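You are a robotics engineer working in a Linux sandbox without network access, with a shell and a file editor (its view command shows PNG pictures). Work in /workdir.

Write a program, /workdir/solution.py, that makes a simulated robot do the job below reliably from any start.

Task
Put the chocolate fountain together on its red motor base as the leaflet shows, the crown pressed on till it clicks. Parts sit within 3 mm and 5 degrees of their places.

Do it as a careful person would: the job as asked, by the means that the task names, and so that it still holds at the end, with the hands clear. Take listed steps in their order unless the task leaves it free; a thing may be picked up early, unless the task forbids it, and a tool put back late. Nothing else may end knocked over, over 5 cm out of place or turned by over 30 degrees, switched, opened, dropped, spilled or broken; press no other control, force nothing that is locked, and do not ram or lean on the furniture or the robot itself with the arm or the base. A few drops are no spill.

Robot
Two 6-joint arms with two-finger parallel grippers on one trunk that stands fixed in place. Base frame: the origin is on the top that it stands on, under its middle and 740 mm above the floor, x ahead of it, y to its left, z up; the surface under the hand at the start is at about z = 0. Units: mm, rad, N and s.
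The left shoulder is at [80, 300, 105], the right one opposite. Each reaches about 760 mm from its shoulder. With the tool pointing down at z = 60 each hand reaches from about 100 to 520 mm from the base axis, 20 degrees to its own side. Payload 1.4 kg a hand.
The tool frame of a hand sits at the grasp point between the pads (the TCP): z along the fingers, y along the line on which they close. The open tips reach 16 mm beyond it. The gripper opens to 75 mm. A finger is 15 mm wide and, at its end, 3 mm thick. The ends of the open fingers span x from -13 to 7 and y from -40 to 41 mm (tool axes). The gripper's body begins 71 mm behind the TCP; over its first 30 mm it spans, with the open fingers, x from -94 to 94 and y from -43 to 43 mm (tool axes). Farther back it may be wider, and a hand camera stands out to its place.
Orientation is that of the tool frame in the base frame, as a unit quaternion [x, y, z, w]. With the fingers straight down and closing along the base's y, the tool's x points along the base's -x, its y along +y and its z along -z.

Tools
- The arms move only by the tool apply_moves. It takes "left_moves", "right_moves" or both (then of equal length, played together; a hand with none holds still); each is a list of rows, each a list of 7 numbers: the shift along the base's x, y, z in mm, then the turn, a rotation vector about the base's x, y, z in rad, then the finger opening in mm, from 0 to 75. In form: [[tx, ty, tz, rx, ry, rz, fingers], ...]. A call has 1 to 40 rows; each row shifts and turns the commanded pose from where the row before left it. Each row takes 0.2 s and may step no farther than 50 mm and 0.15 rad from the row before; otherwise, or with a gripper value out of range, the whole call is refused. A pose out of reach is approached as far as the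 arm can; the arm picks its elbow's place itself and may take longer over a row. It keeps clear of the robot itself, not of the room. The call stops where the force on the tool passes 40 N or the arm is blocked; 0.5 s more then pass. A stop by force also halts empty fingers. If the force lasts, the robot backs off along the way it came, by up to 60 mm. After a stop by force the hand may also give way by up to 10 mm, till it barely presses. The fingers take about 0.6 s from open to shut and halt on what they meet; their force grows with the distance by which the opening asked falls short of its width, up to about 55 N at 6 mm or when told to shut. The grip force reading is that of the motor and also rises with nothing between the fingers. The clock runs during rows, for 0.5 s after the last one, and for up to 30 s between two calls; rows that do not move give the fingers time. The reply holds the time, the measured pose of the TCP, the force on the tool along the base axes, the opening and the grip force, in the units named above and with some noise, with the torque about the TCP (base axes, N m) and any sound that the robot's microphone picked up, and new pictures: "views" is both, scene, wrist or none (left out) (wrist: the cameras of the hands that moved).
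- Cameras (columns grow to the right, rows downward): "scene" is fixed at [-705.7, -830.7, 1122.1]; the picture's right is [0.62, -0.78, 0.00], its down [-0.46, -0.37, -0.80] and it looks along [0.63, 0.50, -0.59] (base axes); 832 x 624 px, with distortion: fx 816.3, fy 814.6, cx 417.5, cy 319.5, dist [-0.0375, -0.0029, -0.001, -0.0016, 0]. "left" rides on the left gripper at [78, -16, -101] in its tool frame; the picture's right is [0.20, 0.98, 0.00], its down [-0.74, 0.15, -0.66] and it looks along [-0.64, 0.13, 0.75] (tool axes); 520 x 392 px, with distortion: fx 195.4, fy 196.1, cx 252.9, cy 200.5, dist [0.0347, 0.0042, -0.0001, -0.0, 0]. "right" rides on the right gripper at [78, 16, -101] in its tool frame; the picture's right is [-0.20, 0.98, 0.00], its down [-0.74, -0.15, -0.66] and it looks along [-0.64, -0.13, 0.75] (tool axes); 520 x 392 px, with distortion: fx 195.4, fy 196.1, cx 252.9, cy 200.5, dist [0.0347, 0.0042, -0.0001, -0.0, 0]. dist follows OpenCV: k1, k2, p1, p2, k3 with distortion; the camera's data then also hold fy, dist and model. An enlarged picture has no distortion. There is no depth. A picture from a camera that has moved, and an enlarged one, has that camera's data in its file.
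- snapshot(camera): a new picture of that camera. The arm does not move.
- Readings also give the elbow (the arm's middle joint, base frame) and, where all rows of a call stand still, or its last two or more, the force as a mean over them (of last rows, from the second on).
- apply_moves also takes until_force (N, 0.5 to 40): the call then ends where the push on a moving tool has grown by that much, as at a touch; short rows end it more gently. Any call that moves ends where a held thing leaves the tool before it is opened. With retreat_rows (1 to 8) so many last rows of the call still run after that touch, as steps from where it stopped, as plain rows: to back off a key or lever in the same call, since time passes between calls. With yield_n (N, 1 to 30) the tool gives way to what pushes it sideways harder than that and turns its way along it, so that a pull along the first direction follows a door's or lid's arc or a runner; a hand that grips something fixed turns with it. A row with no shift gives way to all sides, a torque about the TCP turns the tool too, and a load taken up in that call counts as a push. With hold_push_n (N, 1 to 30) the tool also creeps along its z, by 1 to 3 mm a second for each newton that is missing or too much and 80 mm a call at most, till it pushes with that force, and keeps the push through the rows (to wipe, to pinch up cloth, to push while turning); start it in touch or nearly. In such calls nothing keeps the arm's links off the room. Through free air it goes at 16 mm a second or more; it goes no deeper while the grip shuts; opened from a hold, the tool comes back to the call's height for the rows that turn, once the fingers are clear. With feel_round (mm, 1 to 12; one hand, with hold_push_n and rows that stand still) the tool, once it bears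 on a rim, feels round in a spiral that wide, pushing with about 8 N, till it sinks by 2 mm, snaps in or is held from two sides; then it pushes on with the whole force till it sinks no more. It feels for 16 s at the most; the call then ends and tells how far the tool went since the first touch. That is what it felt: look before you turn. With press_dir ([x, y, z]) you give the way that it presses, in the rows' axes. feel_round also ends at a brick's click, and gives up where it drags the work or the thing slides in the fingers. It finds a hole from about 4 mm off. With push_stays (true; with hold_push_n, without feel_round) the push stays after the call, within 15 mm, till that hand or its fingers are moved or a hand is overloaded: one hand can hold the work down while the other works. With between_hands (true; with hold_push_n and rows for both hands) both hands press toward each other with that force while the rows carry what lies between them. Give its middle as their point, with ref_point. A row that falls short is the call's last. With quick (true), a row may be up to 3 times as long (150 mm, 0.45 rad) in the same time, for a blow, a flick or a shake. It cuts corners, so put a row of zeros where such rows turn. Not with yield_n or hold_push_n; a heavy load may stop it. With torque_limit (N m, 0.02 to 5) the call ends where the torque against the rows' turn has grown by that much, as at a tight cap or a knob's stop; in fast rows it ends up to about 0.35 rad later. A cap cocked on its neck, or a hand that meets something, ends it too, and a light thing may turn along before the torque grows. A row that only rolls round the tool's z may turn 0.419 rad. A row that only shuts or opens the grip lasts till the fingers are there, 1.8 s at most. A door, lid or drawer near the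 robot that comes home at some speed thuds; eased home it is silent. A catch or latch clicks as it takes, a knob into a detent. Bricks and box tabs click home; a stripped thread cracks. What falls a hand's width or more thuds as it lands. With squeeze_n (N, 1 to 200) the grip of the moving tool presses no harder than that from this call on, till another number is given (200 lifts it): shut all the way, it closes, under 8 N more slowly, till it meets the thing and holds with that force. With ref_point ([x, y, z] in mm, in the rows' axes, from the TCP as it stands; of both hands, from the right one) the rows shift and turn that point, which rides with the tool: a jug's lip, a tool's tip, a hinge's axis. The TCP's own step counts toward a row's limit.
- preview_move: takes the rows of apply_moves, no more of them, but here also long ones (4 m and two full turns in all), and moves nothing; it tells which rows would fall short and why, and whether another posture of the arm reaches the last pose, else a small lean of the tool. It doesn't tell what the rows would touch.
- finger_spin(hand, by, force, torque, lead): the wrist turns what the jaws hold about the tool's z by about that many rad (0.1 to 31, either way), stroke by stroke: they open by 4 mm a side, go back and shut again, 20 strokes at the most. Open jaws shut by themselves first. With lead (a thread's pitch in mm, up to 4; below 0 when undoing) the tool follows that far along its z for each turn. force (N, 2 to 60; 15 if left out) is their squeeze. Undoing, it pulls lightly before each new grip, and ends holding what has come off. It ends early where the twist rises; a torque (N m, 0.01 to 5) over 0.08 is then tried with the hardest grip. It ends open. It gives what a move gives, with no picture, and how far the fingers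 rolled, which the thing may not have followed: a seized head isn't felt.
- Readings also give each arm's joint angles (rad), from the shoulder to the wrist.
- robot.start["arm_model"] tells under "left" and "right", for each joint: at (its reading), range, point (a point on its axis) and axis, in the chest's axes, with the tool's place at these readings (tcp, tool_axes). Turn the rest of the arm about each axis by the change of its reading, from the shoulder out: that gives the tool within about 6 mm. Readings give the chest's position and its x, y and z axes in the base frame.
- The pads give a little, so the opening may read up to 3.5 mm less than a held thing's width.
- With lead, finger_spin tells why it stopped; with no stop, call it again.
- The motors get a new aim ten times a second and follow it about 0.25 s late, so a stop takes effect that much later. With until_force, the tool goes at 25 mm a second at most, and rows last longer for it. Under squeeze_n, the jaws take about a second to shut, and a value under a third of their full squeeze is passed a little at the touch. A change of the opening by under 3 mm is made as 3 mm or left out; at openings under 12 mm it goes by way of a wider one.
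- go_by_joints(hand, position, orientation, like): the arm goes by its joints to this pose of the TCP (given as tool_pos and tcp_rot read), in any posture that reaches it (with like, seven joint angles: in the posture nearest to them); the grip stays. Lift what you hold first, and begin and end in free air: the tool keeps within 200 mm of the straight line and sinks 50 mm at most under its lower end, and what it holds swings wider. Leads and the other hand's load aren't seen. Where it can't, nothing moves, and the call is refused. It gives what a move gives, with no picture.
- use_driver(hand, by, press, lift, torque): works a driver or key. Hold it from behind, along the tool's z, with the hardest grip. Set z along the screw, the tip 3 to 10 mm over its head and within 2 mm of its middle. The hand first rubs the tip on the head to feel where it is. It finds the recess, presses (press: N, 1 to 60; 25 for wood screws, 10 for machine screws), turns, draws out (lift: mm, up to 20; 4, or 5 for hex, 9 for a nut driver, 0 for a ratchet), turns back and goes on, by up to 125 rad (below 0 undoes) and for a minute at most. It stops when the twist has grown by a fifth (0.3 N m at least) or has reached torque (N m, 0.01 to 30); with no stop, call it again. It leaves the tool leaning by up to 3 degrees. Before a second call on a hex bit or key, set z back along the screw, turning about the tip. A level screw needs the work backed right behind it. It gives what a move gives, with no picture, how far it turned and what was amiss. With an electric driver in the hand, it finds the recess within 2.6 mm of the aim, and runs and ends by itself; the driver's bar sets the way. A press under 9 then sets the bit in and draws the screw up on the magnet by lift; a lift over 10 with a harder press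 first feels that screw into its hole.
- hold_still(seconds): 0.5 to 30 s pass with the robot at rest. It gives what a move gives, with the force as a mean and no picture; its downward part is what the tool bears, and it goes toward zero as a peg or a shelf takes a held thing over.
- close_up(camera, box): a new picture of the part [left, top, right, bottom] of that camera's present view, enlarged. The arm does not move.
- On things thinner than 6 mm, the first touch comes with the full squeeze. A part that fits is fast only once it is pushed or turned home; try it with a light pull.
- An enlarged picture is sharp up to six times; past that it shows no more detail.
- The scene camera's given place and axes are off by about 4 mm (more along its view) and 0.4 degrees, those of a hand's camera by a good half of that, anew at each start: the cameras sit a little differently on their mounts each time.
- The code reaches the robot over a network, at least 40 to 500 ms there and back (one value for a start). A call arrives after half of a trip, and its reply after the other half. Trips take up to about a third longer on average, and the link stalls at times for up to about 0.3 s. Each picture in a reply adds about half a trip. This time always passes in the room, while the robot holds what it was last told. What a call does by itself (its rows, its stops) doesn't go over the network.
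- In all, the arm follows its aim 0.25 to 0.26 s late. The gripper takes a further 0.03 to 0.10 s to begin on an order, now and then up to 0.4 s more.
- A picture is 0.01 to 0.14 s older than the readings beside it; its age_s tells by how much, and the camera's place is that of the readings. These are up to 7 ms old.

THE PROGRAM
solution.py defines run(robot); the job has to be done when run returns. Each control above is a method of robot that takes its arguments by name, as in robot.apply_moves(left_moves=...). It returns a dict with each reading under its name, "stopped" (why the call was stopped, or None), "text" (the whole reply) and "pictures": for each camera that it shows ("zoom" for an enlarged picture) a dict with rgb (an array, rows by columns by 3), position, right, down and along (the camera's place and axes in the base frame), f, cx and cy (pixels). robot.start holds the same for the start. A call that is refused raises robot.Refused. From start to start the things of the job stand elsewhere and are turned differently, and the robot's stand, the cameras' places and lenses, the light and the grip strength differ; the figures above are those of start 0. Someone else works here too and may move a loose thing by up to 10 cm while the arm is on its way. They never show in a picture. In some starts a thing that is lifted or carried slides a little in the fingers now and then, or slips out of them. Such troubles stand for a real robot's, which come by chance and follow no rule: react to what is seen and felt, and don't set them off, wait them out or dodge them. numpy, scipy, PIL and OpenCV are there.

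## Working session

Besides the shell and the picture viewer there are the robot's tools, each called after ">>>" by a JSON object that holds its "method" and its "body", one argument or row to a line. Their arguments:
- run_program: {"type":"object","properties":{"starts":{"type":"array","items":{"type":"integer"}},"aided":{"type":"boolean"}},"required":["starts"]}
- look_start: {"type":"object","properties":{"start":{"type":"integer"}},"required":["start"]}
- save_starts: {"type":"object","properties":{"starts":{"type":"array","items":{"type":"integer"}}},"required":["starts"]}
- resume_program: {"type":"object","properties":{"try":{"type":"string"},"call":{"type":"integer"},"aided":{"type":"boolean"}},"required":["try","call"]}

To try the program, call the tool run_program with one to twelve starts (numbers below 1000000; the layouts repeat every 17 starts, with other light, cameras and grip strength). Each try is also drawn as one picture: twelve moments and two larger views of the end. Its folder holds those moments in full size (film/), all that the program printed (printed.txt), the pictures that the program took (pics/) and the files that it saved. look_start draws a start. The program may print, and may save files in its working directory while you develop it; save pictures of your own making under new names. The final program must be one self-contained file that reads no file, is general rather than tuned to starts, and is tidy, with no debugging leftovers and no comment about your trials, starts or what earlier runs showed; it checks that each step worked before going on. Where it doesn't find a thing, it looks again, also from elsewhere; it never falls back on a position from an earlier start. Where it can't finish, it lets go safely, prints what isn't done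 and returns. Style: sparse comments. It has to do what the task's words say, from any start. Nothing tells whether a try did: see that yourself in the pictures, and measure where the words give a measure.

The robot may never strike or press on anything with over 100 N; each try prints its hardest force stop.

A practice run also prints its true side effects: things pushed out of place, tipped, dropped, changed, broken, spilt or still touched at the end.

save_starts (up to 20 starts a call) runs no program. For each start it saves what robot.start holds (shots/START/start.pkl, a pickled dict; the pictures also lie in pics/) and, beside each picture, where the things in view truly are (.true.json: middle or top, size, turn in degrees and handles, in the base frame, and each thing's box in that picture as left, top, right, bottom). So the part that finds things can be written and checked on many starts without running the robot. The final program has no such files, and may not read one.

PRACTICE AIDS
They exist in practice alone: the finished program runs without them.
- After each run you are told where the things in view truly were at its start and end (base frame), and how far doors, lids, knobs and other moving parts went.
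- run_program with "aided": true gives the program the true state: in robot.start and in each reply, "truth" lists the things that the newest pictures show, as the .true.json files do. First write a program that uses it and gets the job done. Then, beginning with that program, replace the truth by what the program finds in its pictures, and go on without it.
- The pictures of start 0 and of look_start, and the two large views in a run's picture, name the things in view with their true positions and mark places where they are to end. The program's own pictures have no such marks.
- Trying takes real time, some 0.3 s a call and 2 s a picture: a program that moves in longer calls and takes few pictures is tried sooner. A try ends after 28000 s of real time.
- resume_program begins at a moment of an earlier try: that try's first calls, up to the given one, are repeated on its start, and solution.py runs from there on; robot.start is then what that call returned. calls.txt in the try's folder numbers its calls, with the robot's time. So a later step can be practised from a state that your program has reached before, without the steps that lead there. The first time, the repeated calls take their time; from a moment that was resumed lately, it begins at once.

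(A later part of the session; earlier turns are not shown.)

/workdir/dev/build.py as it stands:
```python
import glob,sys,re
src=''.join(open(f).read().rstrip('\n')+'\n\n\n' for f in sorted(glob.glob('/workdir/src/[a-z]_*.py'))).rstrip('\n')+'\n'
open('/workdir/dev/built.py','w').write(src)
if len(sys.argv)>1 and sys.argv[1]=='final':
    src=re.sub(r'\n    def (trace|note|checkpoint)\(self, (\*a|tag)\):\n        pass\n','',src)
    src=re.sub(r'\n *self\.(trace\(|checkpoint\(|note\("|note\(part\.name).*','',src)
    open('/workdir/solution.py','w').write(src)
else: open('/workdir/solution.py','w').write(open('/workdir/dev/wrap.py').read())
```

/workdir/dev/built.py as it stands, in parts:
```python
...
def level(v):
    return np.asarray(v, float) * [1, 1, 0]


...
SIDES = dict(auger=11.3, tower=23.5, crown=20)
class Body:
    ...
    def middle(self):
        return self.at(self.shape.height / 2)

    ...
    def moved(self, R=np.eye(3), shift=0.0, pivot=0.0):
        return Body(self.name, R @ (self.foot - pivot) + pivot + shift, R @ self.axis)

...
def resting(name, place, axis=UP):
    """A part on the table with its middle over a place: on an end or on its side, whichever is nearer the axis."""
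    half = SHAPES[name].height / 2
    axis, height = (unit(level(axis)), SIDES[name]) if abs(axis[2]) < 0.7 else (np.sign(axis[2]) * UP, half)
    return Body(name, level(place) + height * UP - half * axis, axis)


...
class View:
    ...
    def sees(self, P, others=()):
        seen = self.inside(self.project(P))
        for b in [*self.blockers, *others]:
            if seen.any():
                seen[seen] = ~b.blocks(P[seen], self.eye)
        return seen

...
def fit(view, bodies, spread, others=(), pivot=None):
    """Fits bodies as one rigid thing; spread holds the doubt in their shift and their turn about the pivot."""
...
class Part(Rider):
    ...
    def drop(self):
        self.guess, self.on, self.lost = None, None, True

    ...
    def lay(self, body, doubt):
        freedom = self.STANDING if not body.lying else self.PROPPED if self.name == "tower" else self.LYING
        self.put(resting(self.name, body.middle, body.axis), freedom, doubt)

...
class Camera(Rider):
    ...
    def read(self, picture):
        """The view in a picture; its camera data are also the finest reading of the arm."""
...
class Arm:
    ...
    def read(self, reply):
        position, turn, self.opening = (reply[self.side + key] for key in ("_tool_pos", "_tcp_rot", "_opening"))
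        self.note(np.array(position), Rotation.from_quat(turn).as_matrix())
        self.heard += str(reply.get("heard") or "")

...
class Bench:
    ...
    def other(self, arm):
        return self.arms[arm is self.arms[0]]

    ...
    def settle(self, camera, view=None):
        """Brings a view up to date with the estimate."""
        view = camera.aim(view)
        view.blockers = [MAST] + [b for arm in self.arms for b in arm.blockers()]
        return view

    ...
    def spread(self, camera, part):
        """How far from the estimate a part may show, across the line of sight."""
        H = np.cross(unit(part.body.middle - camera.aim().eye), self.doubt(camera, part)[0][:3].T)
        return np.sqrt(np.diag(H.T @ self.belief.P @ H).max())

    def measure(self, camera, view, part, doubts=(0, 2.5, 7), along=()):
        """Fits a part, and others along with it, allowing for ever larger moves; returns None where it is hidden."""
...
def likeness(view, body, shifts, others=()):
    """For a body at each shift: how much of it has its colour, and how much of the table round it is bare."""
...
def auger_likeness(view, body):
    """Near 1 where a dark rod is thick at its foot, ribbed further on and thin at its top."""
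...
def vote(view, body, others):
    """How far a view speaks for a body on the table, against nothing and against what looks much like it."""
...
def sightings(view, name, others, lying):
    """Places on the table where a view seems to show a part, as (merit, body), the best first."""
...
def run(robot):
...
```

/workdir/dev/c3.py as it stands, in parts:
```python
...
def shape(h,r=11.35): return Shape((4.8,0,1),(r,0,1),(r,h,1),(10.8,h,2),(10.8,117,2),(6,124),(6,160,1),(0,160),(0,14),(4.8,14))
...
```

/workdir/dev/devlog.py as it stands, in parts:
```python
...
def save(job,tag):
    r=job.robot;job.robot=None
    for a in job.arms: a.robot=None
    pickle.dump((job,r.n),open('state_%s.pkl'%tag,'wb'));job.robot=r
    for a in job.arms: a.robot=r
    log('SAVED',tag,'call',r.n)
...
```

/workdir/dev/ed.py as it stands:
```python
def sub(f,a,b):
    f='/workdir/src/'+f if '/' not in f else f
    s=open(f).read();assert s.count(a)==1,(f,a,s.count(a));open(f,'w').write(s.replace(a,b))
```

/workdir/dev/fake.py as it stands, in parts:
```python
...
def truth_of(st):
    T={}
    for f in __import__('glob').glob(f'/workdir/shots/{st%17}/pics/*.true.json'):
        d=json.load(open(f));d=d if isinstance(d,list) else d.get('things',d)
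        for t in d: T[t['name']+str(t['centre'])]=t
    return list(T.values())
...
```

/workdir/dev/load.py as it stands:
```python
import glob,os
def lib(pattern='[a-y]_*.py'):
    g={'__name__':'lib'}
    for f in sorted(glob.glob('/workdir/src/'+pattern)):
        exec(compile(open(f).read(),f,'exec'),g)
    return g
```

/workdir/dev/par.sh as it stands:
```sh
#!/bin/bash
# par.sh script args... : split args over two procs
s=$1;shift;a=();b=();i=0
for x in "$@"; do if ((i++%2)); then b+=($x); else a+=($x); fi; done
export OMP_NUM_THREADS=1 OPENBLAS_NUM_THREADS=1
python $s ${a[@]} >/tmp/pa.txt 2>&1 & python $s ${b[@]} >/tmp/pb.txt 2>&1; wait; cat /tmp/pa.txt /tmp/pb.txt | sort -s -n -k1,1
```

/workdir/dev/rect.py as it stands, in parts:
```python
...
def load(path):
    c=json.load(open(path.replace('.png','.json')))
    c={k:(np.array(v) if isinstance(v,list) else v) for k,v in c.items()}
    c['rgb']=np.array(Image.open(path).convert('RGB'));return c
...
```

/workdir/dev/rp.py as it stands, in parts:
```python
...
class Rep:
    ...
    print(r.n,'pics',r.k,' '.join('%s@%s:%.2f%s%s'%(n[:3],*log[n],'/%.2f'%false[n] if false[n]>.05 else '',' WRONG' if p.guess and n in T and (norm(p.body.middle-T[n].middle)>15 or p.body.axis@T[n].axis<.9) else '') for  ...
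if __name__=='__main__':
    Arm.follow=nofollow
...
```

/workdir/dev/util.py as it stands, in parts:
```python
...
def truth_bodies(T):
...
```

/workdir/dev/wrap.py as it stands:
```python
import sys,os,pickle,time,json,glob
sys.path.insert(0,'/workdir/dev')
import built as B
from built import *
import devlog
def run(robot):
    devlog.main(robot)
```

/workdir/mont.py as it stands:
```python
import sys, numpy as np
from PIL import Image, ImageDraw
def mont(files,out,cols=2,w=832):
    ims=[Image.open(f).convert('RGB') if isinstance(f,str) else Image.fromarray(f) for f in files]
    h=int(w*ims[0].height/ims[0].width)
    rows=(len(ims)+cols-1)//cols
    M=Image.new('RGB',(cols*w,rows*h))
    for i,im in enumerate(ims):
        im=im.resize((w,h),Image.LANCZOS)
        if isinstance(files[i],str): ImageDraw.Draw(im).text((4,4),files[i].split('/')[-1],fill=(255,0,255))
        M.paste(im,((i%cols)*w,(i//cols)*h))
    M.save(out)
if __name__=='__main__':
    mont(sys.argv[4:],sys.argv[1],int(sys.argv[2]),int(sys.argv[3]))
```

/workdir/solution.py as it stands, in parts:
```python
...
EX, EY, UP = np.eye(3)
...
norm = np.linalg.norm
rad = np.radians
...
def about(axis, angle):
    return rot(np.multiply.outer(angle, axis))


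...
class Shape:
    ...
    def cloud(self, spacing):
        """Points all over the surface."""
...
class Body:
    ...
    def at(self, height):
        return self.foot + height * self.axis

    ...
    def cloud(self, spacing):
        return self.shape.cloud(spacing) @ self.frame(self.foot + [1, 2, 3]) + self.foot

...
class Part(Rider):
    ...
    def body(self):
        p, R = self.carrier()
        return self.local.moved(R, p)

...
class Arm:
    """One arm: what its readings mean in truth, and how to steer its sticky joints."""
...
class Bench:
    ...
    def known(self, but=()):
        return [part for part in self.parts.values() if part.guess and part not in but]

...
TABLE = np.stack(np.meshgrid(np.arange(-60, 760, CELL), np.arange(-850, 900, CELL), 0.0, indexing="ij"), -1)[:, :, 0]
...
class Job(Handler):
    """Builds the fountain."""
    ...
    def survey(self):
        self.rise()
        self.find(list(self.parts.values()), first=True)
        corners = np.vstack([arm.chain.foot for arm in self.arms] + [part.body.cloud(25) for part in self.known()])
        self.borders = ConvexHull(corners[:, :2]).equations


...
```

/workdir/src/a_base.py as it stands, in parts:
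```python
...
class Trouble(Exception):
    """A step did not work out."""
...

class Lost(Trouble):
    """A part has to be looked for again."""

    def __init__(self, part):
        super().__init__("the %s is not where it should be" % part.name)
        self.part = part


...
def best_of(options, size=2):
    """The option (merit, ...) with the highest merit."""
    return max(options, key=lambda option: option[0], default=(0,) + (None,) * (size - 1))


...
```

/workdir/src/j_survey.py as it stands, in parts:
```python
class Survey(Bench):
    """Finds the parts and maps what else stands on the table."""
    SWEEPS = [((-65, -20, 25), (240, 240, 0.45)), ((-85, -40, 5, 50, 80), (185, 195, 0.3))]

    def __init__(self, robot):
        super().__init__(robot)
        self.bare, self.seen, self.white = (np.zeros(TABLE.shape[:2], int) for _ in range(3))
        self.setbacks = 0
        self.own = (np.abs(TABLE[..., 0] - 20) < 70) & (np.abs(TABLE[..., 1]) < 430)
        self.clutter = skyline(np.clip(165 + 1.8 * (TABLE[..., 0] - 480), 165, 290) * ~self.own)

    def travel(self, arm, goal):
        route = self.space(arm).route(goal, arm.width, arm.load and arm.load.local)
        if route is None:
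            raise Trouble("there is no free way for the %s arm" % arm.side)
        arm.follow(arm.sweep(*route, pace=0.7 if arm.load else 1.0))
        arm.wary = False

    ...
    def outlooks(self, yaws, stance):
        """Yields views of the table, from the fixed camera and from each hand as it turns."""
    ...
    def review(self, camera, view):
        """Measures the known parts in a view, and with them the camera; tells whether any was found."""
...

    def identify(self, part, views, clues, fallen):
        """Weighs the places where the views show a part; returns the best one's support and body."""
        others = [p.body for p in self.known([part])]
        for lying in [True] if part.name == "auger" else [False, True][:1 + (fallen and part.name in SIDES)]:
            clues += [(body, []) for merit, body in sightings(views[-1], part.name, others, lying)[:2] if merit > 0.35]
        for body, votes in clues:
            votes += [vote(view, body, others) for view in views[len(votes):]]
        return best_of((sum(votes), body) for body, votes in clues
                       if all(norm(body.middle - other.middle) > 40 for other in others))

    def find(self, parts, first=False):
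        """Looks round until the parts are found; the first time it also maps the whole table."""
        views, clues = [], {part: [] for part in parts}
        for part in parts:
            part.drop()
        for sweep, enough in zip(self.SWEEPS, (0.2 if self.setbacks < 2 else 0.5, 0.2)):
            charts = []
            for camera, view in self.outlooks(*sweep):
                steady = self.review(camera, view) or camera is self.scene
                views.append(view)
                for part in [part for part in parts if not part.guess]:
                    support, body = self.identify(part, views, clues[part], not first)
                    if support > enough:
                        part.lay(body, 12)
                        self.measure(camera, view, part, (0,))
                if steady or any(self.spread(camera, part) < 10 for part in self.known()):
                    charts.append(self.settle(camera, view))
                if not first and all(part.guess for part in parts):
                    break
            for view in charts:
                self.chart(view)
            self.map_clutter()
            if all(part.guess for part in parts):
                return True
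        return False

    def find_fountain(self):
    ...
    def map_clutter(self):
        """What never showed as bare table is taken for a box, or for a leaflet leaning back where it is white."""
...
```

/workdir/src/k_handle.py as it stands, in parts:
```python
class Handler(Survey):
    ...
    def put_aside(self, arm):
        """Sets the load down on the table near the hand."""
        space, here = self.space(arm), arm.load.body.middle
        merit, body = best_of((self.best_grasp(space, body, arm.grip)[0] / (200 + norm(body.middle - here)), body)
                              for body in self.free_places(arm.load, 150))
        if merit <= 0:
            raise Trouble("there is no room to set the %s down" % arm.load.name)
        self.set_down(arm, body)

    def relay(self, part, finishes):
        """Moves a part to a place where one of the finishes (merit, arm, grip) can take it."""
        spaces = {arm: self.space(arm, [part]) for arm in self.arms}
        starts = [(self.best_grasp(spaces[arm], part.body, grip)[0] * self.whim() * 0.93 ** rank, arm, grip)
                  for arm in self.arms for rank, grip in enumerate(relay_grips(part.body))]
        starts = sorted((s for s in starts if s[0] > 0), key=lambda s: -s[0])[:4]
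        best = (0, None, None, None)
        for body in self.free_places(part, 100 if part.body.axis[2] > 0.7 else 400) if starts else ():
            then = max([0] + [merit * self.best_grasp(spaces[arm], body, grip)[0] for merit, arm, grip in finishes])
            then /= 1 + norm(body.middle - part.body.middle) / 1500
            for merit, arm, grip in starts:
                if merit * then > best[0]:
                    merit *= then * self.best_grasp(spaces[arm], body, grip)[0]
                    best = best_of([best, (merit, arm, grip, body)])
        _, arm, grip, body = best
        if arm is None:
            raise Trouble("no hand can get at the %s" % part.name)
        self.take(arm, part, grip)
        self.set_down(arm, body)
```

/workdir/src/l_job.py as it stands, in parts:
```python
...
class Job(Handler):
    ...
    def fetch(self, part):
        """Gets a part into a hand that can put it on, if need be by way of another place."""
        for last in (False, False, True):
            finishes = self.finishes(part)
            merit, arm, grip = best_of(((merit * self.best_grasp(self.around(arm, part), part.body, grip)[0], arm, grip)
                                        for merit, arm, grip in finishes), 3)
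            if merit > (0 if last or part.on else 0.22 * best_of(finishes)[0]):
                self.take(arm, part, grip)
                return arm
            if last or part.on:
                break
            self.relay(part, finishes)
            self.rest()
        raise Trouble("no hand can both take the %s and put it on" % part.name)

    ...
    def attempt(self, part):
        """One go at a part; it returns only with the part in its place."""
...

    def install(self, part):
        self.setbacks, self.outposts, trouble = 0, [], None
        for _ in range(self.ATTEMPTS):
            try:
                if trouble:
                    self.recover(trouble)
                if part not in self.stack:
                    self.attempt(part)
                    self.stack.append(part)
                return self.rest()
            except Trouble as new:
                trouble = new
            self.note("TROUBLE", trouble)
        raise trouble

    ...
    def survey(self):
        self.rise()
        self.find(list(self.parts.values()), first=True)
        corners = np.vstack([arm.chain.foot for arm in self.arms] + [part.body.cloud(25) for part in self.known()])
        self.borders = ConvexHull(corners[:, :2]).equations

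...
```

```bash
cd /workdir/dev; ls ../runs | grep -E "^05[01]" | tr '\n' ' '; cat > rq.py <<'EOF'
# replay a run's survey; keep job + map
from rp import *
def replay_run(d,cls=None):
    r=Rep(d);job=Job(r);views=[]
    _c=job.chart
    def chart(v): views.append(v);_c(v)
    job.chart=chart
    try: job.survey()
    except End: print('ran out of pictures')
    del job.chart
    job.robot=None
    for a in job.arms: a.robot=None
    job.views=views;job.n=r.n
    return job
def draw(job,name,k=4):
    H=np.zeros(TABLE.shape[:2]);px=lambda P:np.rint((P[:,1::-1]-[-850,-60])/5).astype(int)
    u=px(job.clutter);np.maximum.at(H,(u[:,1],u[:,0]),job.clutter[:,2]);H=cv2.dilate(H,np.ones((2,2)))
    im=np.dstack([np.clip(H*.9,0,255)]*3).astype(np.uint8);im[(H==0)&(job.bare>0)]=(0,70,0)
    im=cv2.resize(im,None,fx=k,fy=k,interpolation=0);px=lambda P:np.rint((P[:,1::-1]-[-852.5,-62.5])/5*k).astype(int)
    for t in truth_of(job.n):
        if t['name'] in NAMES: continue
        c=np.array(t['centre']);g=np.array([(1,1,0),(1,-1,0),(-1,-1,0),(-1,1,0)])*t['size']/2@about(UP,rad(t['yaw'])).T+c
        cv2.polylines(im,[px(g)],True,(255,0,0))
    for p in job.known():
        for u in px(p.body.cloud(4)): im[u[1],u[0]]=(0,160,255)
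    Image.fromarray(im[::-1,::-1]).save('/workdir/pics/%s.png'%name);return im[::-1,::-1]
if __name__=='__main__':
    Arm.follow=nofollow
    for a in sys.argv[1:]:
        job=replay_run(sorted(glob.glob('/workdir/runs/05[0145]_start'+a))[0])
        pickle.dump(job,open('/workdir/shots/rq%s.pkl'%a,'wb'));draw(job,'rq'+a)
        T=truth_bodies(truth_of(job.n))
        print(a,' '.join('%s %s'%(n[:4],'%.0f%s'%(norm(p.body.middle-T[n].middle),'!'*int(p.body.axis@T[n].axis<.99)) if p.guess and n in T else 'NONE') for n,p in job.parts.items()),len(job.views),flush=True)
EOF
python build.py >/dev/null; cp bak/solution_055.py ../solution.py; ./par.sh rq.py 114 115; cd ../pics; python -c "
from PIL import Image
import numpy as np
Image.fromarray(np.vstack([np.array(Image.open('rq%d.png'%s)) for s in (114,115)])).save('a.png')"
```

```text
050_start68 050_start69 050_start70 050_start71 050_start72 050_start73 050_start74 050_start75 051_start55 051_start67 051_start72 051_start76 051_start77 051_start78 051_start79 051_start80 051_start81 051_start82 051_start83 051_start84 Traceback (most recent call last):
  File "/workdir/dev/rq.py", line 31, in <module>
    pickle.dump(job,open('/workdir/shots/rq%s.pkl'%a,'wb'));draw(job,'rq'+a)
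    ~~~~~~~~~~~^^^^^^^^^^^^^^^^^^^^^^^^^^^^^^^^^^^^^^^^^^^^
_pickle.PicklingError: Can't pickle <class 'lib.Job'>: import of module 'lib' failed
Traceback (most recent call last):
  File "/workdir/dev/rq.py", line 31, in <module>
    pickle.dump(job,open('/workdir/shots/rq%s.pkl'%a,'wb'));draw(job,'rq'+a)
    ~~~~~~~~~~~^^^^^^^^^^^^^^^^^^^^^^^^^^^^^^^^^^^^^^^^^^^^
_pickle.PicklingError: Can't pickle <class 'lib.Job'>: import of module 'lib' failedTraceback (most recent call last):
  File "<string>", line 4, in <module>
    Image.fromarray(np.vstack([np.array(Image.open('rq%d.png'%s)) for s in (114,115)])).save('a.png')
                                        ~~~~~~~~~~^^^^^^^^^^^^^^
    fp = builtins.open(filename, "rb")
FileNotFoundError: [Errno 2] No such file or directory: 'rq114.png'
```

View /workdir/pics/a.png

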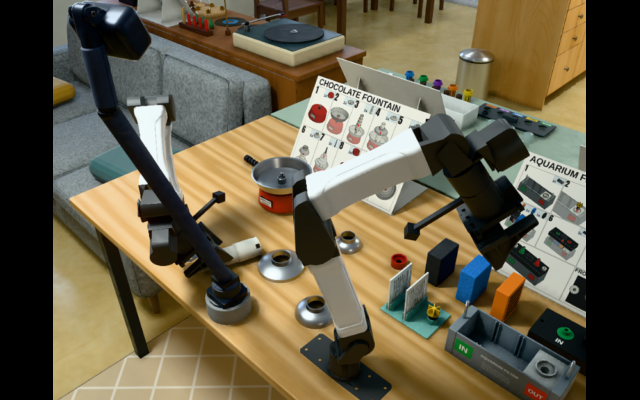

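```bash
cd /workdir/dev; cat util.py | head -20
```

```text
import sys,pickle,json,time
sys.path.insert(0,'/workdir');sys.path.insert(0,'/workdir/dev')
from load import lib
from mont import mont
G=lib()
globals().update({k:v for k,v in G.items() if k[:2]!='__'})
from PIL import Image
np.set_printoptions(precision=2,suppress=True,linewidth=170)
NAMES={'fountain motor base':'base','fountain basin':'basin','fountain tower':'tower','large fountain tier':'large','medium fountain tier':'medium','small fountain tier':'small','fountain auger':'auger','fountain crown':'crown'}
def truth_bodies(T):
    out={}
    for t in T:
        if t['name'] in NAMES:
            n=NAMES[t['name']];c=np.array(t['centre'])
            if n=='auger' and t['tilt']>80:
                y=rad(t['yaw']);a=np.array([np.sin(y),-np.cos(y),0]);out[n]=Body(n,c-80*a,a)
            else: out[n]=Body(n,[c[0],c[1],t['foot_top_z'][0]])
    return out
def pose(r,s): return np.array(r[s+'_tool_pos']),Rotation.from_quat(r[s+'_tcp_rot']).as_matrix()
def draw(view,bodies,others=(),z=2,im=None,col=(0,255,0),pitch=3.):
```

>>> {"method": "save_starts", "body": {
  "starts": [119,120,68,69,70,71,72,73,74,75,55,67,76,77,78,79,80,81,82,83]
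}}

```text
shots/119: start.pkl, pics/000_scene.true.json, pics/000_right.true.json, pics/000_left.true.json
shots/120: start.pkl, pics/000_scene.true.json, pics/000_right.true.json, pics/000_left.true.json
shots/68: start.pkl, pics/000_scene.true.json, pics/000_right.true.json, pics/000_left.true.json
shots/69: start.pkl, pics/000_scene.true.json, pics/000_right.true.json, pics/000_left.true.json
shots/70: start.pkl, pics/000_scene.true.json, pics/000_right.true.json, pics/000_left.true.json
shots/71: start.pkl, pics/000_scene.true.json, pics/000_right.true.json, pics/000_left.true.json
shots/72: start.pkl, pics/000_scene.true.json, pics/000_right.true.json, pics/000_left.true.json
shots/73: start.pkl, pics/000_scene.true.json, pics/000_right.true.json, pics/000_left.true.json
shots/74: start.pkl, pics/000_scene.true.json, pics/000_right.true.json, pics/000_left.true.json
shots/75: start.pkl, pics/000_scene.true.json, pics/000_right.true.json, pics/000_left.true.json
shots/55: start.pkl, pics/000_scene.true.json, pics/000_right.true.json, pics/000_left.true.json
shots/67: start.pkl, pics/000_scene.true.json, pics/000_right.true.json, pics/000_left.true.json
shots/76: start.pkl, pics/000_scene.true.json, pics/000_right.true.json, pics/000_left.true.json
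shots/77: start.pkl, pics/000_scene.true.json, pics/000_right.true.json, pics/000_left.true.json
shots/78: start.pkl, pics/000_scene.true.json, pics/000_right.true.json, pics/000_left.true.json
shots/79: start.pkl, pics/000_scene.true.json, pics/000_right.true.json, pics/000_left.true.json
shots/80: start.pkl, pics/000_scene.true.json, pics/000_right.true.json, pics/000_left.true.json
shots/81: start.pkl, pics/000_scene.true.json, pics/000_right.true.json, pics/000_left.true.json
shots/82: start.pkl, pics/000_scene.true.json, pics/000_right.true.json, pics/000_left.true.json
shots/83: start.pkl, pics/000_scene.true.json, pics/000_right.true.json, pics/000_left.true.json
```

```bash
cd /workdir/dev; cat load.py; cat > load.py <<'EOF'
import glob,sys,types
def lib():
    m=sys.modules['lib']=types.ModuleType('lib')
    for f in sorted(glob.glob('/workdir/src/[a-z]_*.py')): exec(compile(open(f).read(),f,'exec'),m.__dict__)
    return m.__dict__
EOF
rm ../pics/a.png; ./par.sh rq.py 114 115; cd ../pics; python -c "
from PIL import Image
import numpy as np
Image.fromarray(np.vstack([np.array(Image.open('rq%d.png'%s)) for s in (114,115)])).save('a.png')"
```

```text
import glob,os
def lib(pattern='[a-y]_*.py'):
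    g={'__name__':'lib'}
    for f in sorted(glob.glob('/workdir/src/'+pattern)):
        exec(compile(open(f).read(),f,'exec'),g)
    return g
114 base 13 basi 13 towe 11 larg 11 medi 9 smal 11 auge 1066! crow 13 22
115 base 8 basi 9 towe 9 larg 7 medi 7 smal 7 auge 10 crow 7 9
```

View /workdir/pics/a.png

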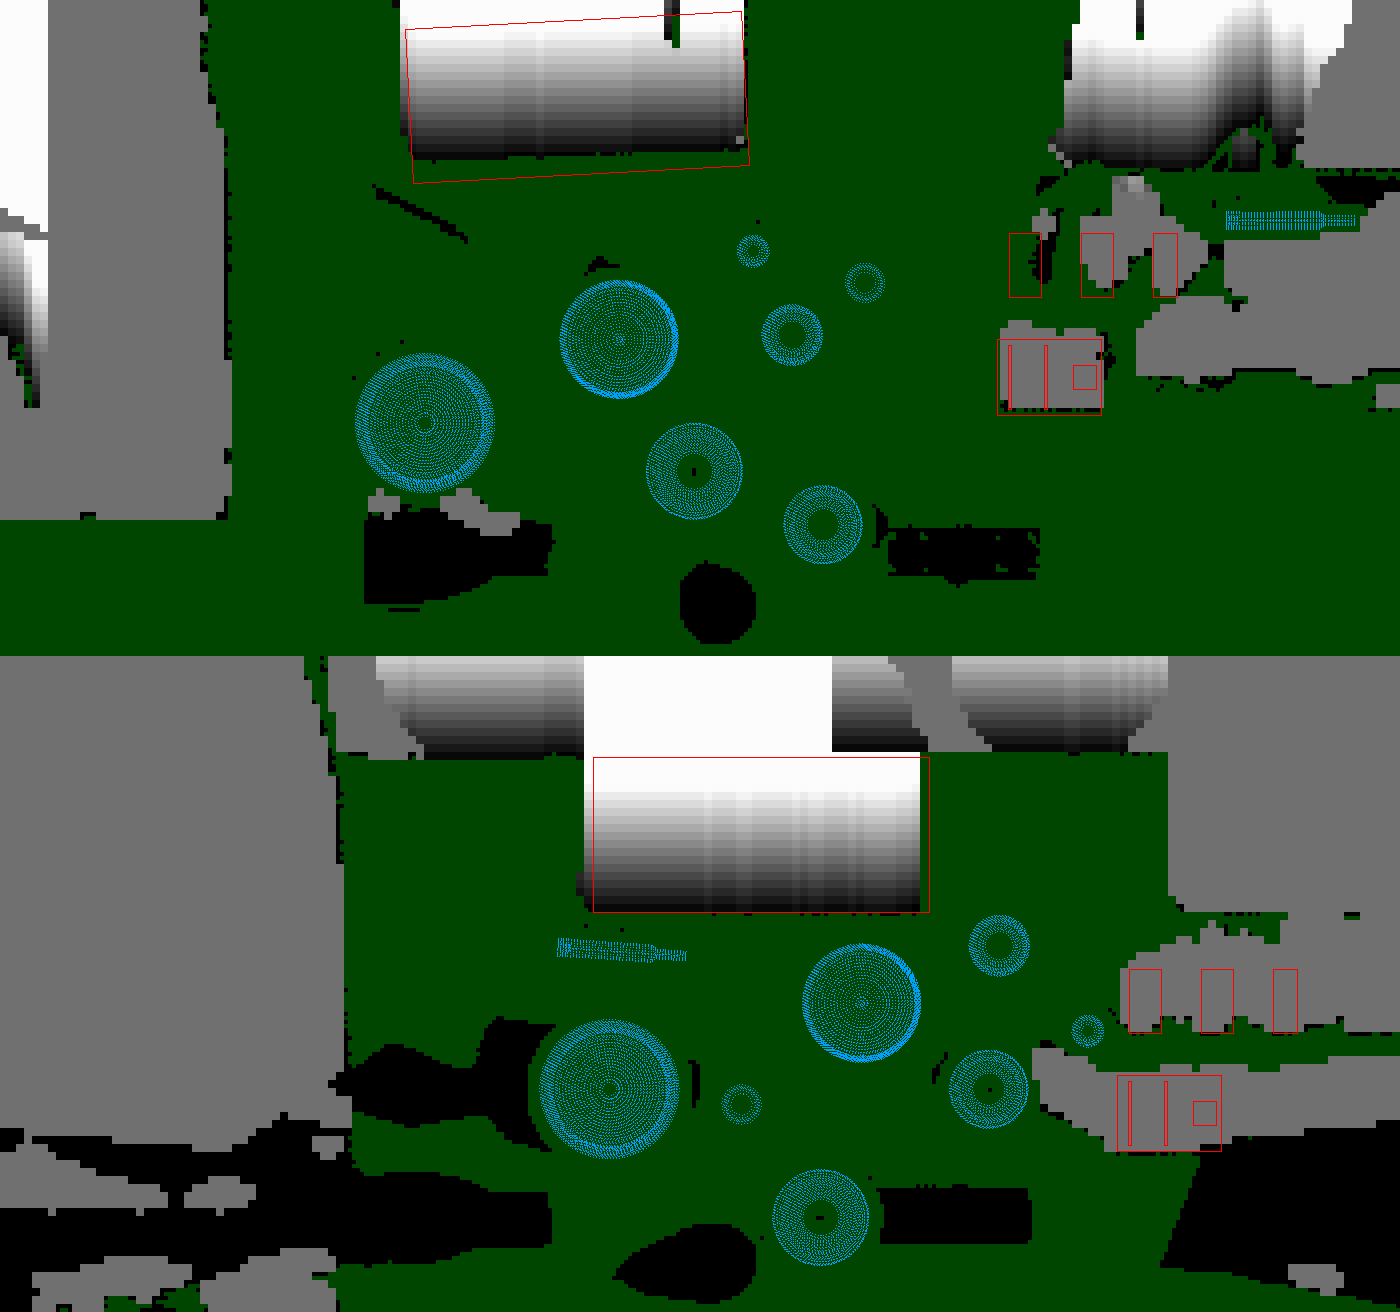

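```bash
cd /workdir; ls runs/055_start114/pics/*.png | head -30 | xargs -n1 basename | tr '\n' ' '; cat mont.py; python - <<'EOF'
import glob,numpy as np
from PIL import Image
fs=sorted(glob.glob('/workdir/runs/055_start114/pics/*.png'))[3:12]
ims=[np.array(Image.open(f).convert('RGB').resize((520,392))) for f in fs]
Image.fromarray(np.vstack([np.hstack(ims[i:i+3]) for i in (0,3,6)])).save('/workdir/pics/b.png')
EOF
```

```text
000_left.png 000_right.png 000_scene.png 006_zoom.png 009_left.png 010_zoom.png 014_left.png 017_left.png 021_right.png 022_zoom.png 025_right.png 027_right.png 030_zoom.png 033_left.png 034_zoom.png 037_left.png 039_left.png 042_left.png 044_left.png 048_right.png 049_zoom.png 051_right.png 053_right.png 056_right.png 058_right.png 062_zoom.png 064_zoom.png 066_zoom.png 068_zoom.png 073_zoom.png import sys, numpy as np
from PIL import Image, ImageDraw
def mont(files,out,cols=2,w=832):
    ims=[Image.open(f).convert('RGB') if isinstance(f,str) else Image.fromarray(f) for f in files]
    h=int(w*ims[0].height/ims[0].width)
    rows=(len(ims)+cols-1)//cols
    M=Image.new('RGB',(cols*w,rows*h))
    for i,im in enumerate(ims):
        im=im.resize((w,h),Image.LANCZOS)
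        if isinstance(files[i],str): ImageDraw.Draw(im).text((4,4),files[i].split('/')[-1],fill=(255,0,255))
        M.paste(im,((i%cols)*w,(i//cols)*h))
    M.save(out)
if __name__=='__main__':
    mont(sys.argv[4:],sys.argv[1],int(sys.argv[2]),int(sys.argv[3]))
```

View /workdir/pics/b.png

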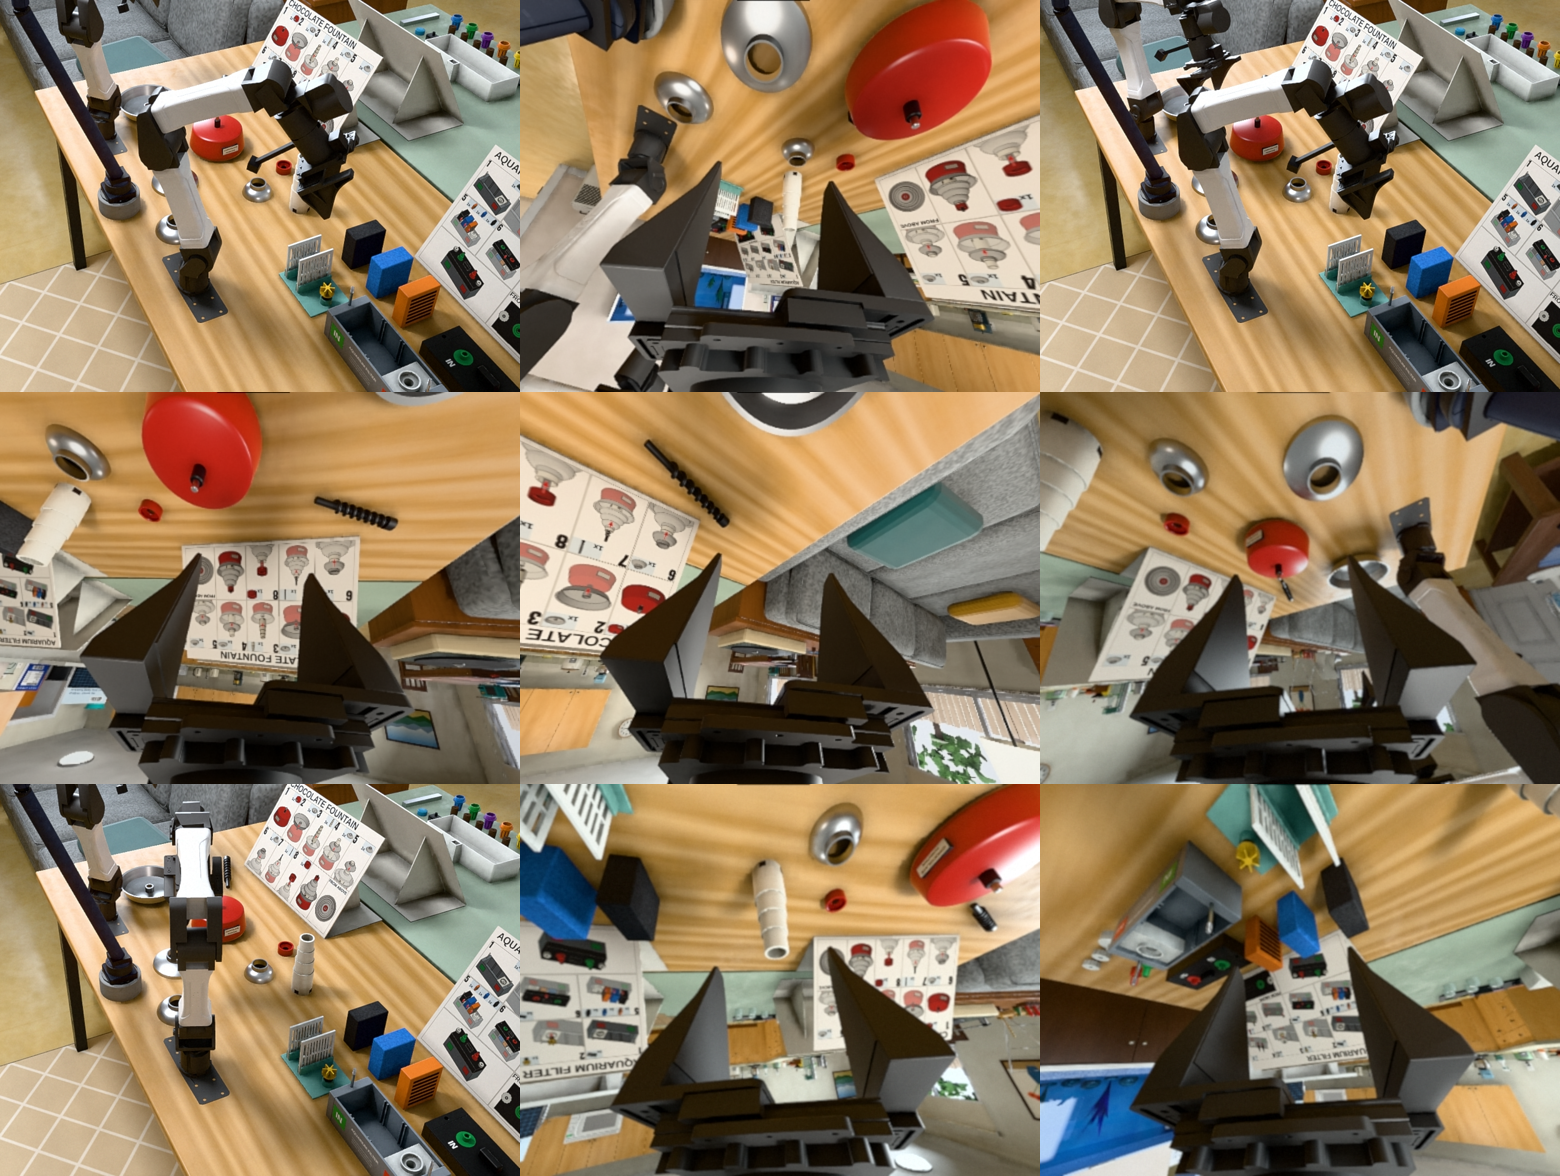

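```bash
cd /workdir/dev; cat > t114.py <<'EOF'
from rq import *
s=sys.argv[1];job=pickle.load(open('/workdir/shots/rq%s.pkl'%s,'rb'))
T=truth_bodies(truth_of(job.n));t=T['auger'];print('true',t.middle,t.axis,'base off',job.base.body.foot-T['base'].foot)
t=t.moved(shift=level(job.base.body.foot-T['base'].foot))
part=job.parts['auger'];others=[p.body for p in job.known([part])];f=part.body
def parts(v,b):
    m=fit(v,[b],[12,12,1.5,.01,.01,.06],others);b=m.bodies[0];p,ba=likeness(v,b,np.zeros((1,3)),others)
    return 'sc %.2f n%d paint %.2f bare %.2f al %.2f'%(m.score,m.count,p[0],ba[0],auger_likeness(v,b))
for i,v in enumerate(job.views):
    if v.sees(t.cloud(15),others).mean()>.3:
        S=sightings(v,'auger',others,True)[:2]
        print(i,'TRUE clear %.2f'%v.sees(t.cloud(15),others).mean(),parts(v,t),'| rev',parts(v,resting('auger',t.middle,-t.axis)),'vote %.2f'%vote(v,t,others),[('%.2f'%m,b.middle[:2].round().tolist()) for m,b in S])
for i,v in enumerate(job.views):
    if v.sees(f.cloud(15),others).mean()>.3: print(i,'FOUND',parts(v,f),'vote %.2f'%vote(v,f,others))
EOF
python t114.py 114
```

```text
true [459. 350.  11.] [-0.42 -0.91  0.  ] base off [12.58 -0.08 -0.13]
3 TRUE clear 1.00 sc 0.74 n82 paint 0.90 bare 1.00 al 1.15 | rev sc 0.42 n96 paint 0.73 bare 1.00 al 0.74 vote 0.40 [('0.84', [473.0, 352.0]), ('0.84', [473.0, 352.0])]
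4 TRUE clear 1.00 sc 0.63 n84 paint 0.90 bare 1.00 al 1.15 | rev sc 0.41 n105 paint 0.70 bare 1.00 al 0.31 vote 0.28 [('0.72', [472.0, 349.0]), ('0.13', [473.0, 349.0])]
5 TRUE clear 1.00 sc 0.78 n56 paint 0.80 bare 1.00 al 1.15 | rev sc 0.66 n66 paint 1.00 bare 1.00 al 0.59 vote 0.00 [('0.88', [481.0, 352.0]), ('0.61', [486.0, 362.0])]
6 TRUE clear 1.00 sc 0.83 n80 paint 0.87 bare 0.69 al 0.70 | rev sc 0.56 n88 paint 0.87 bare 0.56 al 0.59 vote 0.10 [('0.60', [474.0, 349.0]), ('0.55', [480.0, -716.0])]
7 TRUE clear 1.00 sc 0.75 n68 paint 0.77 bare 0.50 al 0.42 | rev sc 0.61 n74 paint 0.87 bare 0.56 al 0.51 vote -0.12 [('0.62', [491.0, 381.0]), ('0.33', [476.0, 351.0])]
12 TRUE clear 1.00 sc 0.77 n82 paint 0.90 bare 1.00 al 1.15 | rev sc 0.42 n95 paint 0.77 bare 1.00 al 0.74 vote 0.44 [('0.89', [474.0, 351.0]), ('0.32', [482.0, 367.0])]
13 TRUE clear 1.00 sc 0.67 n74 paint 0.87 bare 1.00 al 0.92 | rev sc 0.40 n90 paint 0.67 bare 1.00 al 0.74 vote 0.17 [('0.61', [474.0, 351.0]), ('0.56', [271.0, 621.0])]
14 TRUE clear 0.80 sc 0.62 n71 paint 0.84 bare 1.00 al 0.34 | rev sc 0.43 n65 paint 0.90 bare 0.93 al 0.28 vote -0.09 [('0.21', [472.0, 351.0]), ('0.11', [475.0, 354.0])]
17 TRUE clear 1.00 sc 0.84 n80 paint 0.73 bare 1.00 al 0.93 | rev sc 0.56 n88 paint 0.93 bare 1.00 al 0.56 vote 0.33 [('0.90', [474.0, 349.0]), ('0.58', [481.0, -716.0])]
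0 FOUND sc 0.50 n103 paint 1.00 bare 0.53 al 1.11 vote 0.10
1 FOUND sc 0.38 n60 paint 0.10 bare 0.28 al 0.09 vote 0.00
2 FOUND sc 0.49 n103 paint 1.00 bare 0.60 al 1.07 vote 0.08
6 FOUND sc 0.51 n102 paint 1.00 bare 0.53 al 1.11 vote 0.12
8 FOUND sc 0.38 n65 paint 0.43 bare 0.19 al 0.01 vote -0.08
9 FOUND sc 0.52 n103 paint 1.00 bare 0.53 al 1.15 vote 0.14
11 FOUND sc 0.51 n102 paint 1.00 bare 0.53 al 1.15 vote 0.14
17 FOUND sc 0.51 n103 paint 1.00 bare 0.53 al 1.15 vote 0.13
19 FOUND sc 0.43 n80 paint 0.60 bare 0.28 al 0.03 vote -0.12
20 FOUND sc 0.47 n41 paint 1.00 bare 0.14 al 0.03 vote -0.07
21 FOUND sc 0.44 n82 paint 0.93 bare 0.28 al 0.26 vote -0.12
```

```bash
cd /workdir; for d in runs/04[4678]_* runs/05[0-5]_*; do s=${d##*start}; n=$(ls $d/pics 2>/dev/null | grep -c png); f=$(ls $d/pics | grep png | sed -n 4p); [ -d shots/$s ] || echo -n "$s($f) "; done
```

```text
52(006_zoom.png) 58(006_zoom.png) 59(006_zoom.png) 60(006_zoom.png) 61(006_zoom.png) 62(006_zoom.png) 64(006_zoom.png) 65(006_zoom.png) 51(006_zoom.png) 53(006_zoom.png) 54(006_zoom.png) 63(006_zoom.png) 66(006_zoom.png) 84(006_zoom.png) 85(006_zoom.png) 86(006_zoom.png) 87(006_zoom.png) 88(006_zoom.png) 90(006_zoom.png) 91(006_zoom.png) 92(006_zoom.png) 93(006_zoom.png) 95(006_zoom.png) 96(006_zoom.png) ls: cannot access 'runs/044_start34/pics': No such file or directory
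ls: cannot access 'runs/044_start35/pics': No such file or directory
ls: cannot access 'runs/044_start36/pics': No such file or directory
ls: cannot access 'runs/044_start37/pics': No such file or directory
ls: cannot access 'runs/044_start38/pics': No such file or directory
ls: cannot access 'runs/044_start39/pics': No such file or directory
ls: cannot access 'runs/044_start40/pics': No such file or directory
ls: cannot access 'runs/044_start41/pics': No such file or directory
ls: cannot access 'runs/044_start44/pics': No such file or directory
ls: cannot access 'runs/044_start50/pics': No such file or directory
```

>>> {"method": "save_starts", "body": {
  "starts": [52,58,59,60,61,62,64,65,51,53,54,63,66,84,85,86,87,88,90,91]
}}

```text
shots/52: start.pkl, pics/000_scene.true.json, pics/000_right.true.json, pics/000_left.true.json
shots/58: start.pkl, pics/000_scene.true.json, pics/000_right.true.json, pics/000_left.true.json
shots/59: start.pkl, pics/000_scene.true.json, pics/000_right.true.json, pics/000_left.true.json
shots/60: start.pkl, pics/000_scene.true.json, pics/000_right.true.json, pics/000_left.true.json
shots/61: start.pkl, pics/000_scene.true.json, pics/000_right.true.json, pics/000_left.true.json
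shots/62: start.pkl, pics/000_scene.true.json, pics/000_right.true.json, pics/000_left.true.json
shots/64: start.pkl, pics/000_scene.true.json, pics/000_right.true.json, pics/000_left.true.json
shots/65: start.pkl, pics/000_scene.true.json, pics/000_right.true.json, pics/000_left.true.json
shots/51: start.pkl, pics/000_scene.true.json, pics/000_right.true.json, pics/000_left.true.json
shots/53: start.pkl, pics/000_scene.true.json, pics/000_right.true.json, pics/000_left.true.json
shots/54: start.pkl, pics/000_scene.true.json, pics/000_right.true.json, pics/000_left.true.json
shots/63: start.pkl, pics/000_scene.true.json, pics/000_right.true.json, pics/000_left.true.json
shots/66: start.pkl, pics/000_scene.true.json, pics/000_right.true.json, pics/000_left.true.json
shots/84: start.pkl, pics/000_scene.true.json, pics/000_right.true.json, pics/000_left.true.json
shots/85: start.pkl, pics/000_scene.true.json, pics/000_right.true.json, pics/000_left.true.json
shots/86: start.pkl, pics/000_scene.true.json, pics/000_right.true.json, pics/000_left.true.json
shots/87: start.pkl, pics/000_scene.true.json, pics/000_right.true.json, pics/000_left.true.json
shots/88: start.pkl, pics/000_scene.true.json, pics/000_right.true.json, pics/000_left.true.json
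shots/90: start.pkl, pics/000_scene.true.json, pics/000_right.true.json, pics/000_left.true.json
shots/91: start.pkl, pics/000_scene.true.json, pics/000_right.true.json, pics/000_left.true.json
```

```bash
cd /workdir; df -h . | tail -1; du -sh runs; cd dev; cat > /tmp/e2.py <<'EOF'
from ed import sub
sub('a_base.py','''class Lost(Trouble):''','''class Blocked(Trouble):
    """The map of the table leaves no room for a move."""


class Lost(Trouble):''')
sub('j_survey.py','''raise Trouble("there is no free way''','''raise Blocked("there is no free way''')
sub('k_handle.py','''raise Trouble("there is no room''','''raise Blocked("there is no room''')
sub('k_handle.py','''raise Trouble("no hand can get''','''raise Blocked("no hand can get''')
sub('l_job.py','''raise Trouble("no hand can both''','''raise Blocked("no hand can both''')
sub('j_survey.py','''        others = [p.body for p in self.known([part])]
        for lying in [True] if part.name == "auger" else [False, True][:1 + (fallen and part.name in SIDES)]:
            clues += [(body, []) for merit, body in sightings(views[-1], part.name, others, lying)[:2] if merit > 0.35]
        for body, votes in clues:
            votes += [vote(view, body, others) for view in views[len(votes):]]
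        return best_of((sum(votes), body) for body, votes in clues
                       if all(norm(body.middle - other.middle) > 40 for other in others))

    def find(self, parts, first=False):
        """Looks round until the parts are found; the first time it also maps the whole table."""
        views, clues = [], {part: [] for part in parts}
        for part in parts:
            part.drop()
        for sweep, enough in zip(self.SWEEPS, (0.2 if self.setbacks < 2 else 0.5, 0.2)):
            charts = []
            for camera, view in self.outlooks(*sweep):
                steady = self.review(camera, view) or camera is self.scene
                views.append(view)
                for part in [part for part in parts if not part.guess]:
                    support, body = self.identify(part, views, clues[part], not first)
                    if support > enough:
                        part.lay(body, 12)
                        self.measure(camera, view, part, (0,))
                if steady or any(self.spread(camera, part) < 10 for part in self.known()):
                    charts.append(self.settle(camera, view))
                if not first and all(part.guess for part in parts):
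                    break
            for view in charts:
                self.chart(view)
            self.map_clutter()
            if all(part.guess for part in parts):
                return True
        return False
''','''        others, newest = [p.body for p in self.known([part])], views[-1][1]
        for lying in [True] if part.name == "auger" else [False, True][:1 + (self.setbacks and part.name in SIDES)]:
            clues += [(body, []) for merit, body in sightings(newest, part.name, others, lying)[:2] if merit > 0.35]
        fixed, options = np.array([camera is self.scene for camera, _ in views]), []
        for body, votes in clues:
            votes += [vote(view, body, others) for _, view in views[len(votes):]]
            if all(norm(body.middle - other.middle) > 40 for other in others):
                # The fixed camera's views are much alike, so they count as one.
                options.append((np.max(votes, where=fixed, initial=-1) + np.sum(votes, where=~fixed), body))
        return best_of(options)

    def find(self, parts, sweeps=0):
        """Looks round until the parts are found, and for at least so many whole sweeps, mapping the table."""
        views, clues, doubtful = [], {part: [] for part in parts}, list(parts)
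        for part in parts:
            part.drop()
        for done, sweep in enumerate(self.SWEEPS):
            charts = []
            for camera, view in self.outlooks(*sweep):
                steady = self.review(camera, view) or camera is self.scene
                views.append((camera, view))
                for part in list(doubtful):
                    support, body = self.identify(part, views, clues[part])
                    if support < self.LIKELY:
                        part.drop()
                    elif not part.guess or norm(part.body.foot - body.foot) > 25:
                        part.lay(body, 12)
                        self.measure(camera, view, part, (0,))
                    if support > self.SURE:
                        doubtful.remove(part)
                if steady or any(self.spread(camera, part) < 10 for part in self.known()):
                    charts.append(self.settle(camera, view))
                if done >= sweeps and not doubtful:
                    break
            for view in charts:
                self.chart(view)
            self.map_clutter()
            if done + 1 >= sweeps and all(part.guess for part in parts) and (self.setbacks < 2 or not doubtful):
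                break
        return all(part.guess for part in parts)
''')
sub('j_survey.py','def identify(self, part, views, clues, fallen):','def identify(self, part, views, clues):')
sub('j_survey.py','''(185, 195, 0.3))]
''','''(185, 195, 0.3))]
    LIKELY, SURE = 0.2, 0.5
''')
sub('l_job.py','first=True','sweeps=1')
sub('l_job.py','''                if part not in self.stack:
                    self.attempt(part)
''','''                if isinstance(trouble, Blocked) and self.setbacks % 4 == 1:
                    self.look_closer(part)
                if part not in self.stack:
                    self.attempt(part)
''')
sub('l_job.py','''    def install(self, part):
''','''    def look_closer(self, part):
        """Surveys the table anew from all sides: the map, or the place of the part, may be wrong."""
        if not any(arm.load for arm in self.arms):
            self.find([] if part.on else [part], sweeps=len(self.SWEEPS))

    def install(self, part):
''')
sub('/workdir/dev/rq.py',"runs/05[0145]_start'+a))[0])","runs/0[45]*_start'+a+'/pics/006_zoom.png'))[0][:-18])")
sub('/workdir/dev/rq.py',"    try: job.survey()\n    except End: print('ran out of pictures')\n    del job.chart\n","""    job.sup={};_i=job.identify;t0=time.time()
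    def ident(part,views,clues):
        b=_i(part,views,clues);job.sup[part.name]=(b[0],len(views));return b
    job.identify=ident
    try: job.survey()
    except End: job.sup['OUT']=(0,0)
    del job.chart,job.identify;job.t=time.time()-t0
""")
sub('/workdir/dev/rq.py',"for n,p in job.parts.items()),len(job.views)","for n,p in job.parts.items() if not p.guess or n not in T or p.body.axis@T[n].axis<.99 or norm(p.body.middle-T[n].middle)>17),' '.join('%s %.2f@%d'%(n[:3],*v) for n,v in job.sup.items() if v[0]<.5),'%.0fs'%job.t,len(job.views)")
sub('/workdir/dev/rq.py',"job.views=views;","job.views=views;[v.__dict__.pop('image') for v in views];")
sub('/workdir/dev/rq.py',"def draw(job","def loadq(s):\n    job=pickle.load(open('/workdir/shots/rq%s.pkl'%s,'rb'))\n    for v in job.views: v.image=(255*(np.arange(256)/255)**.7).astype(np.float32)[v.rgb]\n    return job\ndef draw(job")
EOF
PYTHONPATH=. python /tmp/e2.py; L=$(for d in ../runs/04[678]_* ../runs/05[0-5]_*; do s=${d##*start}; [ -d ../shots/$s ] && [ -f $d/pics/006_zoom.png ] && echo $s; done | sort -nu); echo $L > surveys.txt; wc -w surveys.txt; timeout 560 ./par.sh rq.py 114 115 97 98 99 100 101 102
```

```text
/dev/vda        252G   26G   56G  32% /
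24G	runs
67 surveys.txt
97  bas 0.29@9 med 0.42@9 aug 0.31@9 134s 9
98  lar 0.42@9 med 0.24@9 89s 9
99  bas 0.29@9 80s 9
100 crow NONE med 0.35@9 60s 9
101  med 0.47@9 cro 0.28@9 84s 9
102  bas 0.38@9 aug 0.39@9 146s 9
114   132s 14
115  lar 0.49@9 med 0.27@9 131s 9
```

```bash
cd /workdir/dev; cat > /tmp/p.py <<'EOF'
from rq import *
import cProfile,pstats
Arm.follow=nofollow
cProfile.run("replay_run('/workdir/runs/055_start115')",'/tmp/prof')
pstats.Stats('/tmp/prof').sort_stats('cumtime').print_stats(28)
EOF
OMP_NUM_THREADS=1 PYTHONPATH=. python /tmp/p.py | grep -E "workdir|built-in|\{" | cut -c1-130
```

```text
Traceback (most recent call last):
  File "/tmp/p.py", line 1, in <module>
    from rq import *
  File "/workdir/dev/rq.py", line 2, in <module>
    from rp import *
  File "/workdir/dev/rp.py", line 1, in <module>
    from fake import *
  File "/workdir/dev/fake.py", line 1, in <module>
    from util import *
  File "/workdir/dev/util.py", line 5, in <module>
    G=lib()
  File "/workdir/dev/load.py", line 4, in lib
    for f in sorted(glob.glob('/workdir/src/[a-z]_*.py')): exec(compile(open(f).read(),f,'exec'),m.__dict__)
                                                           ~~~~^^^^^^^^^^^^^^^^^^^^^^^^^^^^^^^^^^^^^^^^^^^^^
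  File "/workdir/src/a_base.py", line 5, in <module>
    import cv2
ModuleNotFoundError: No module named 'cv2'
```

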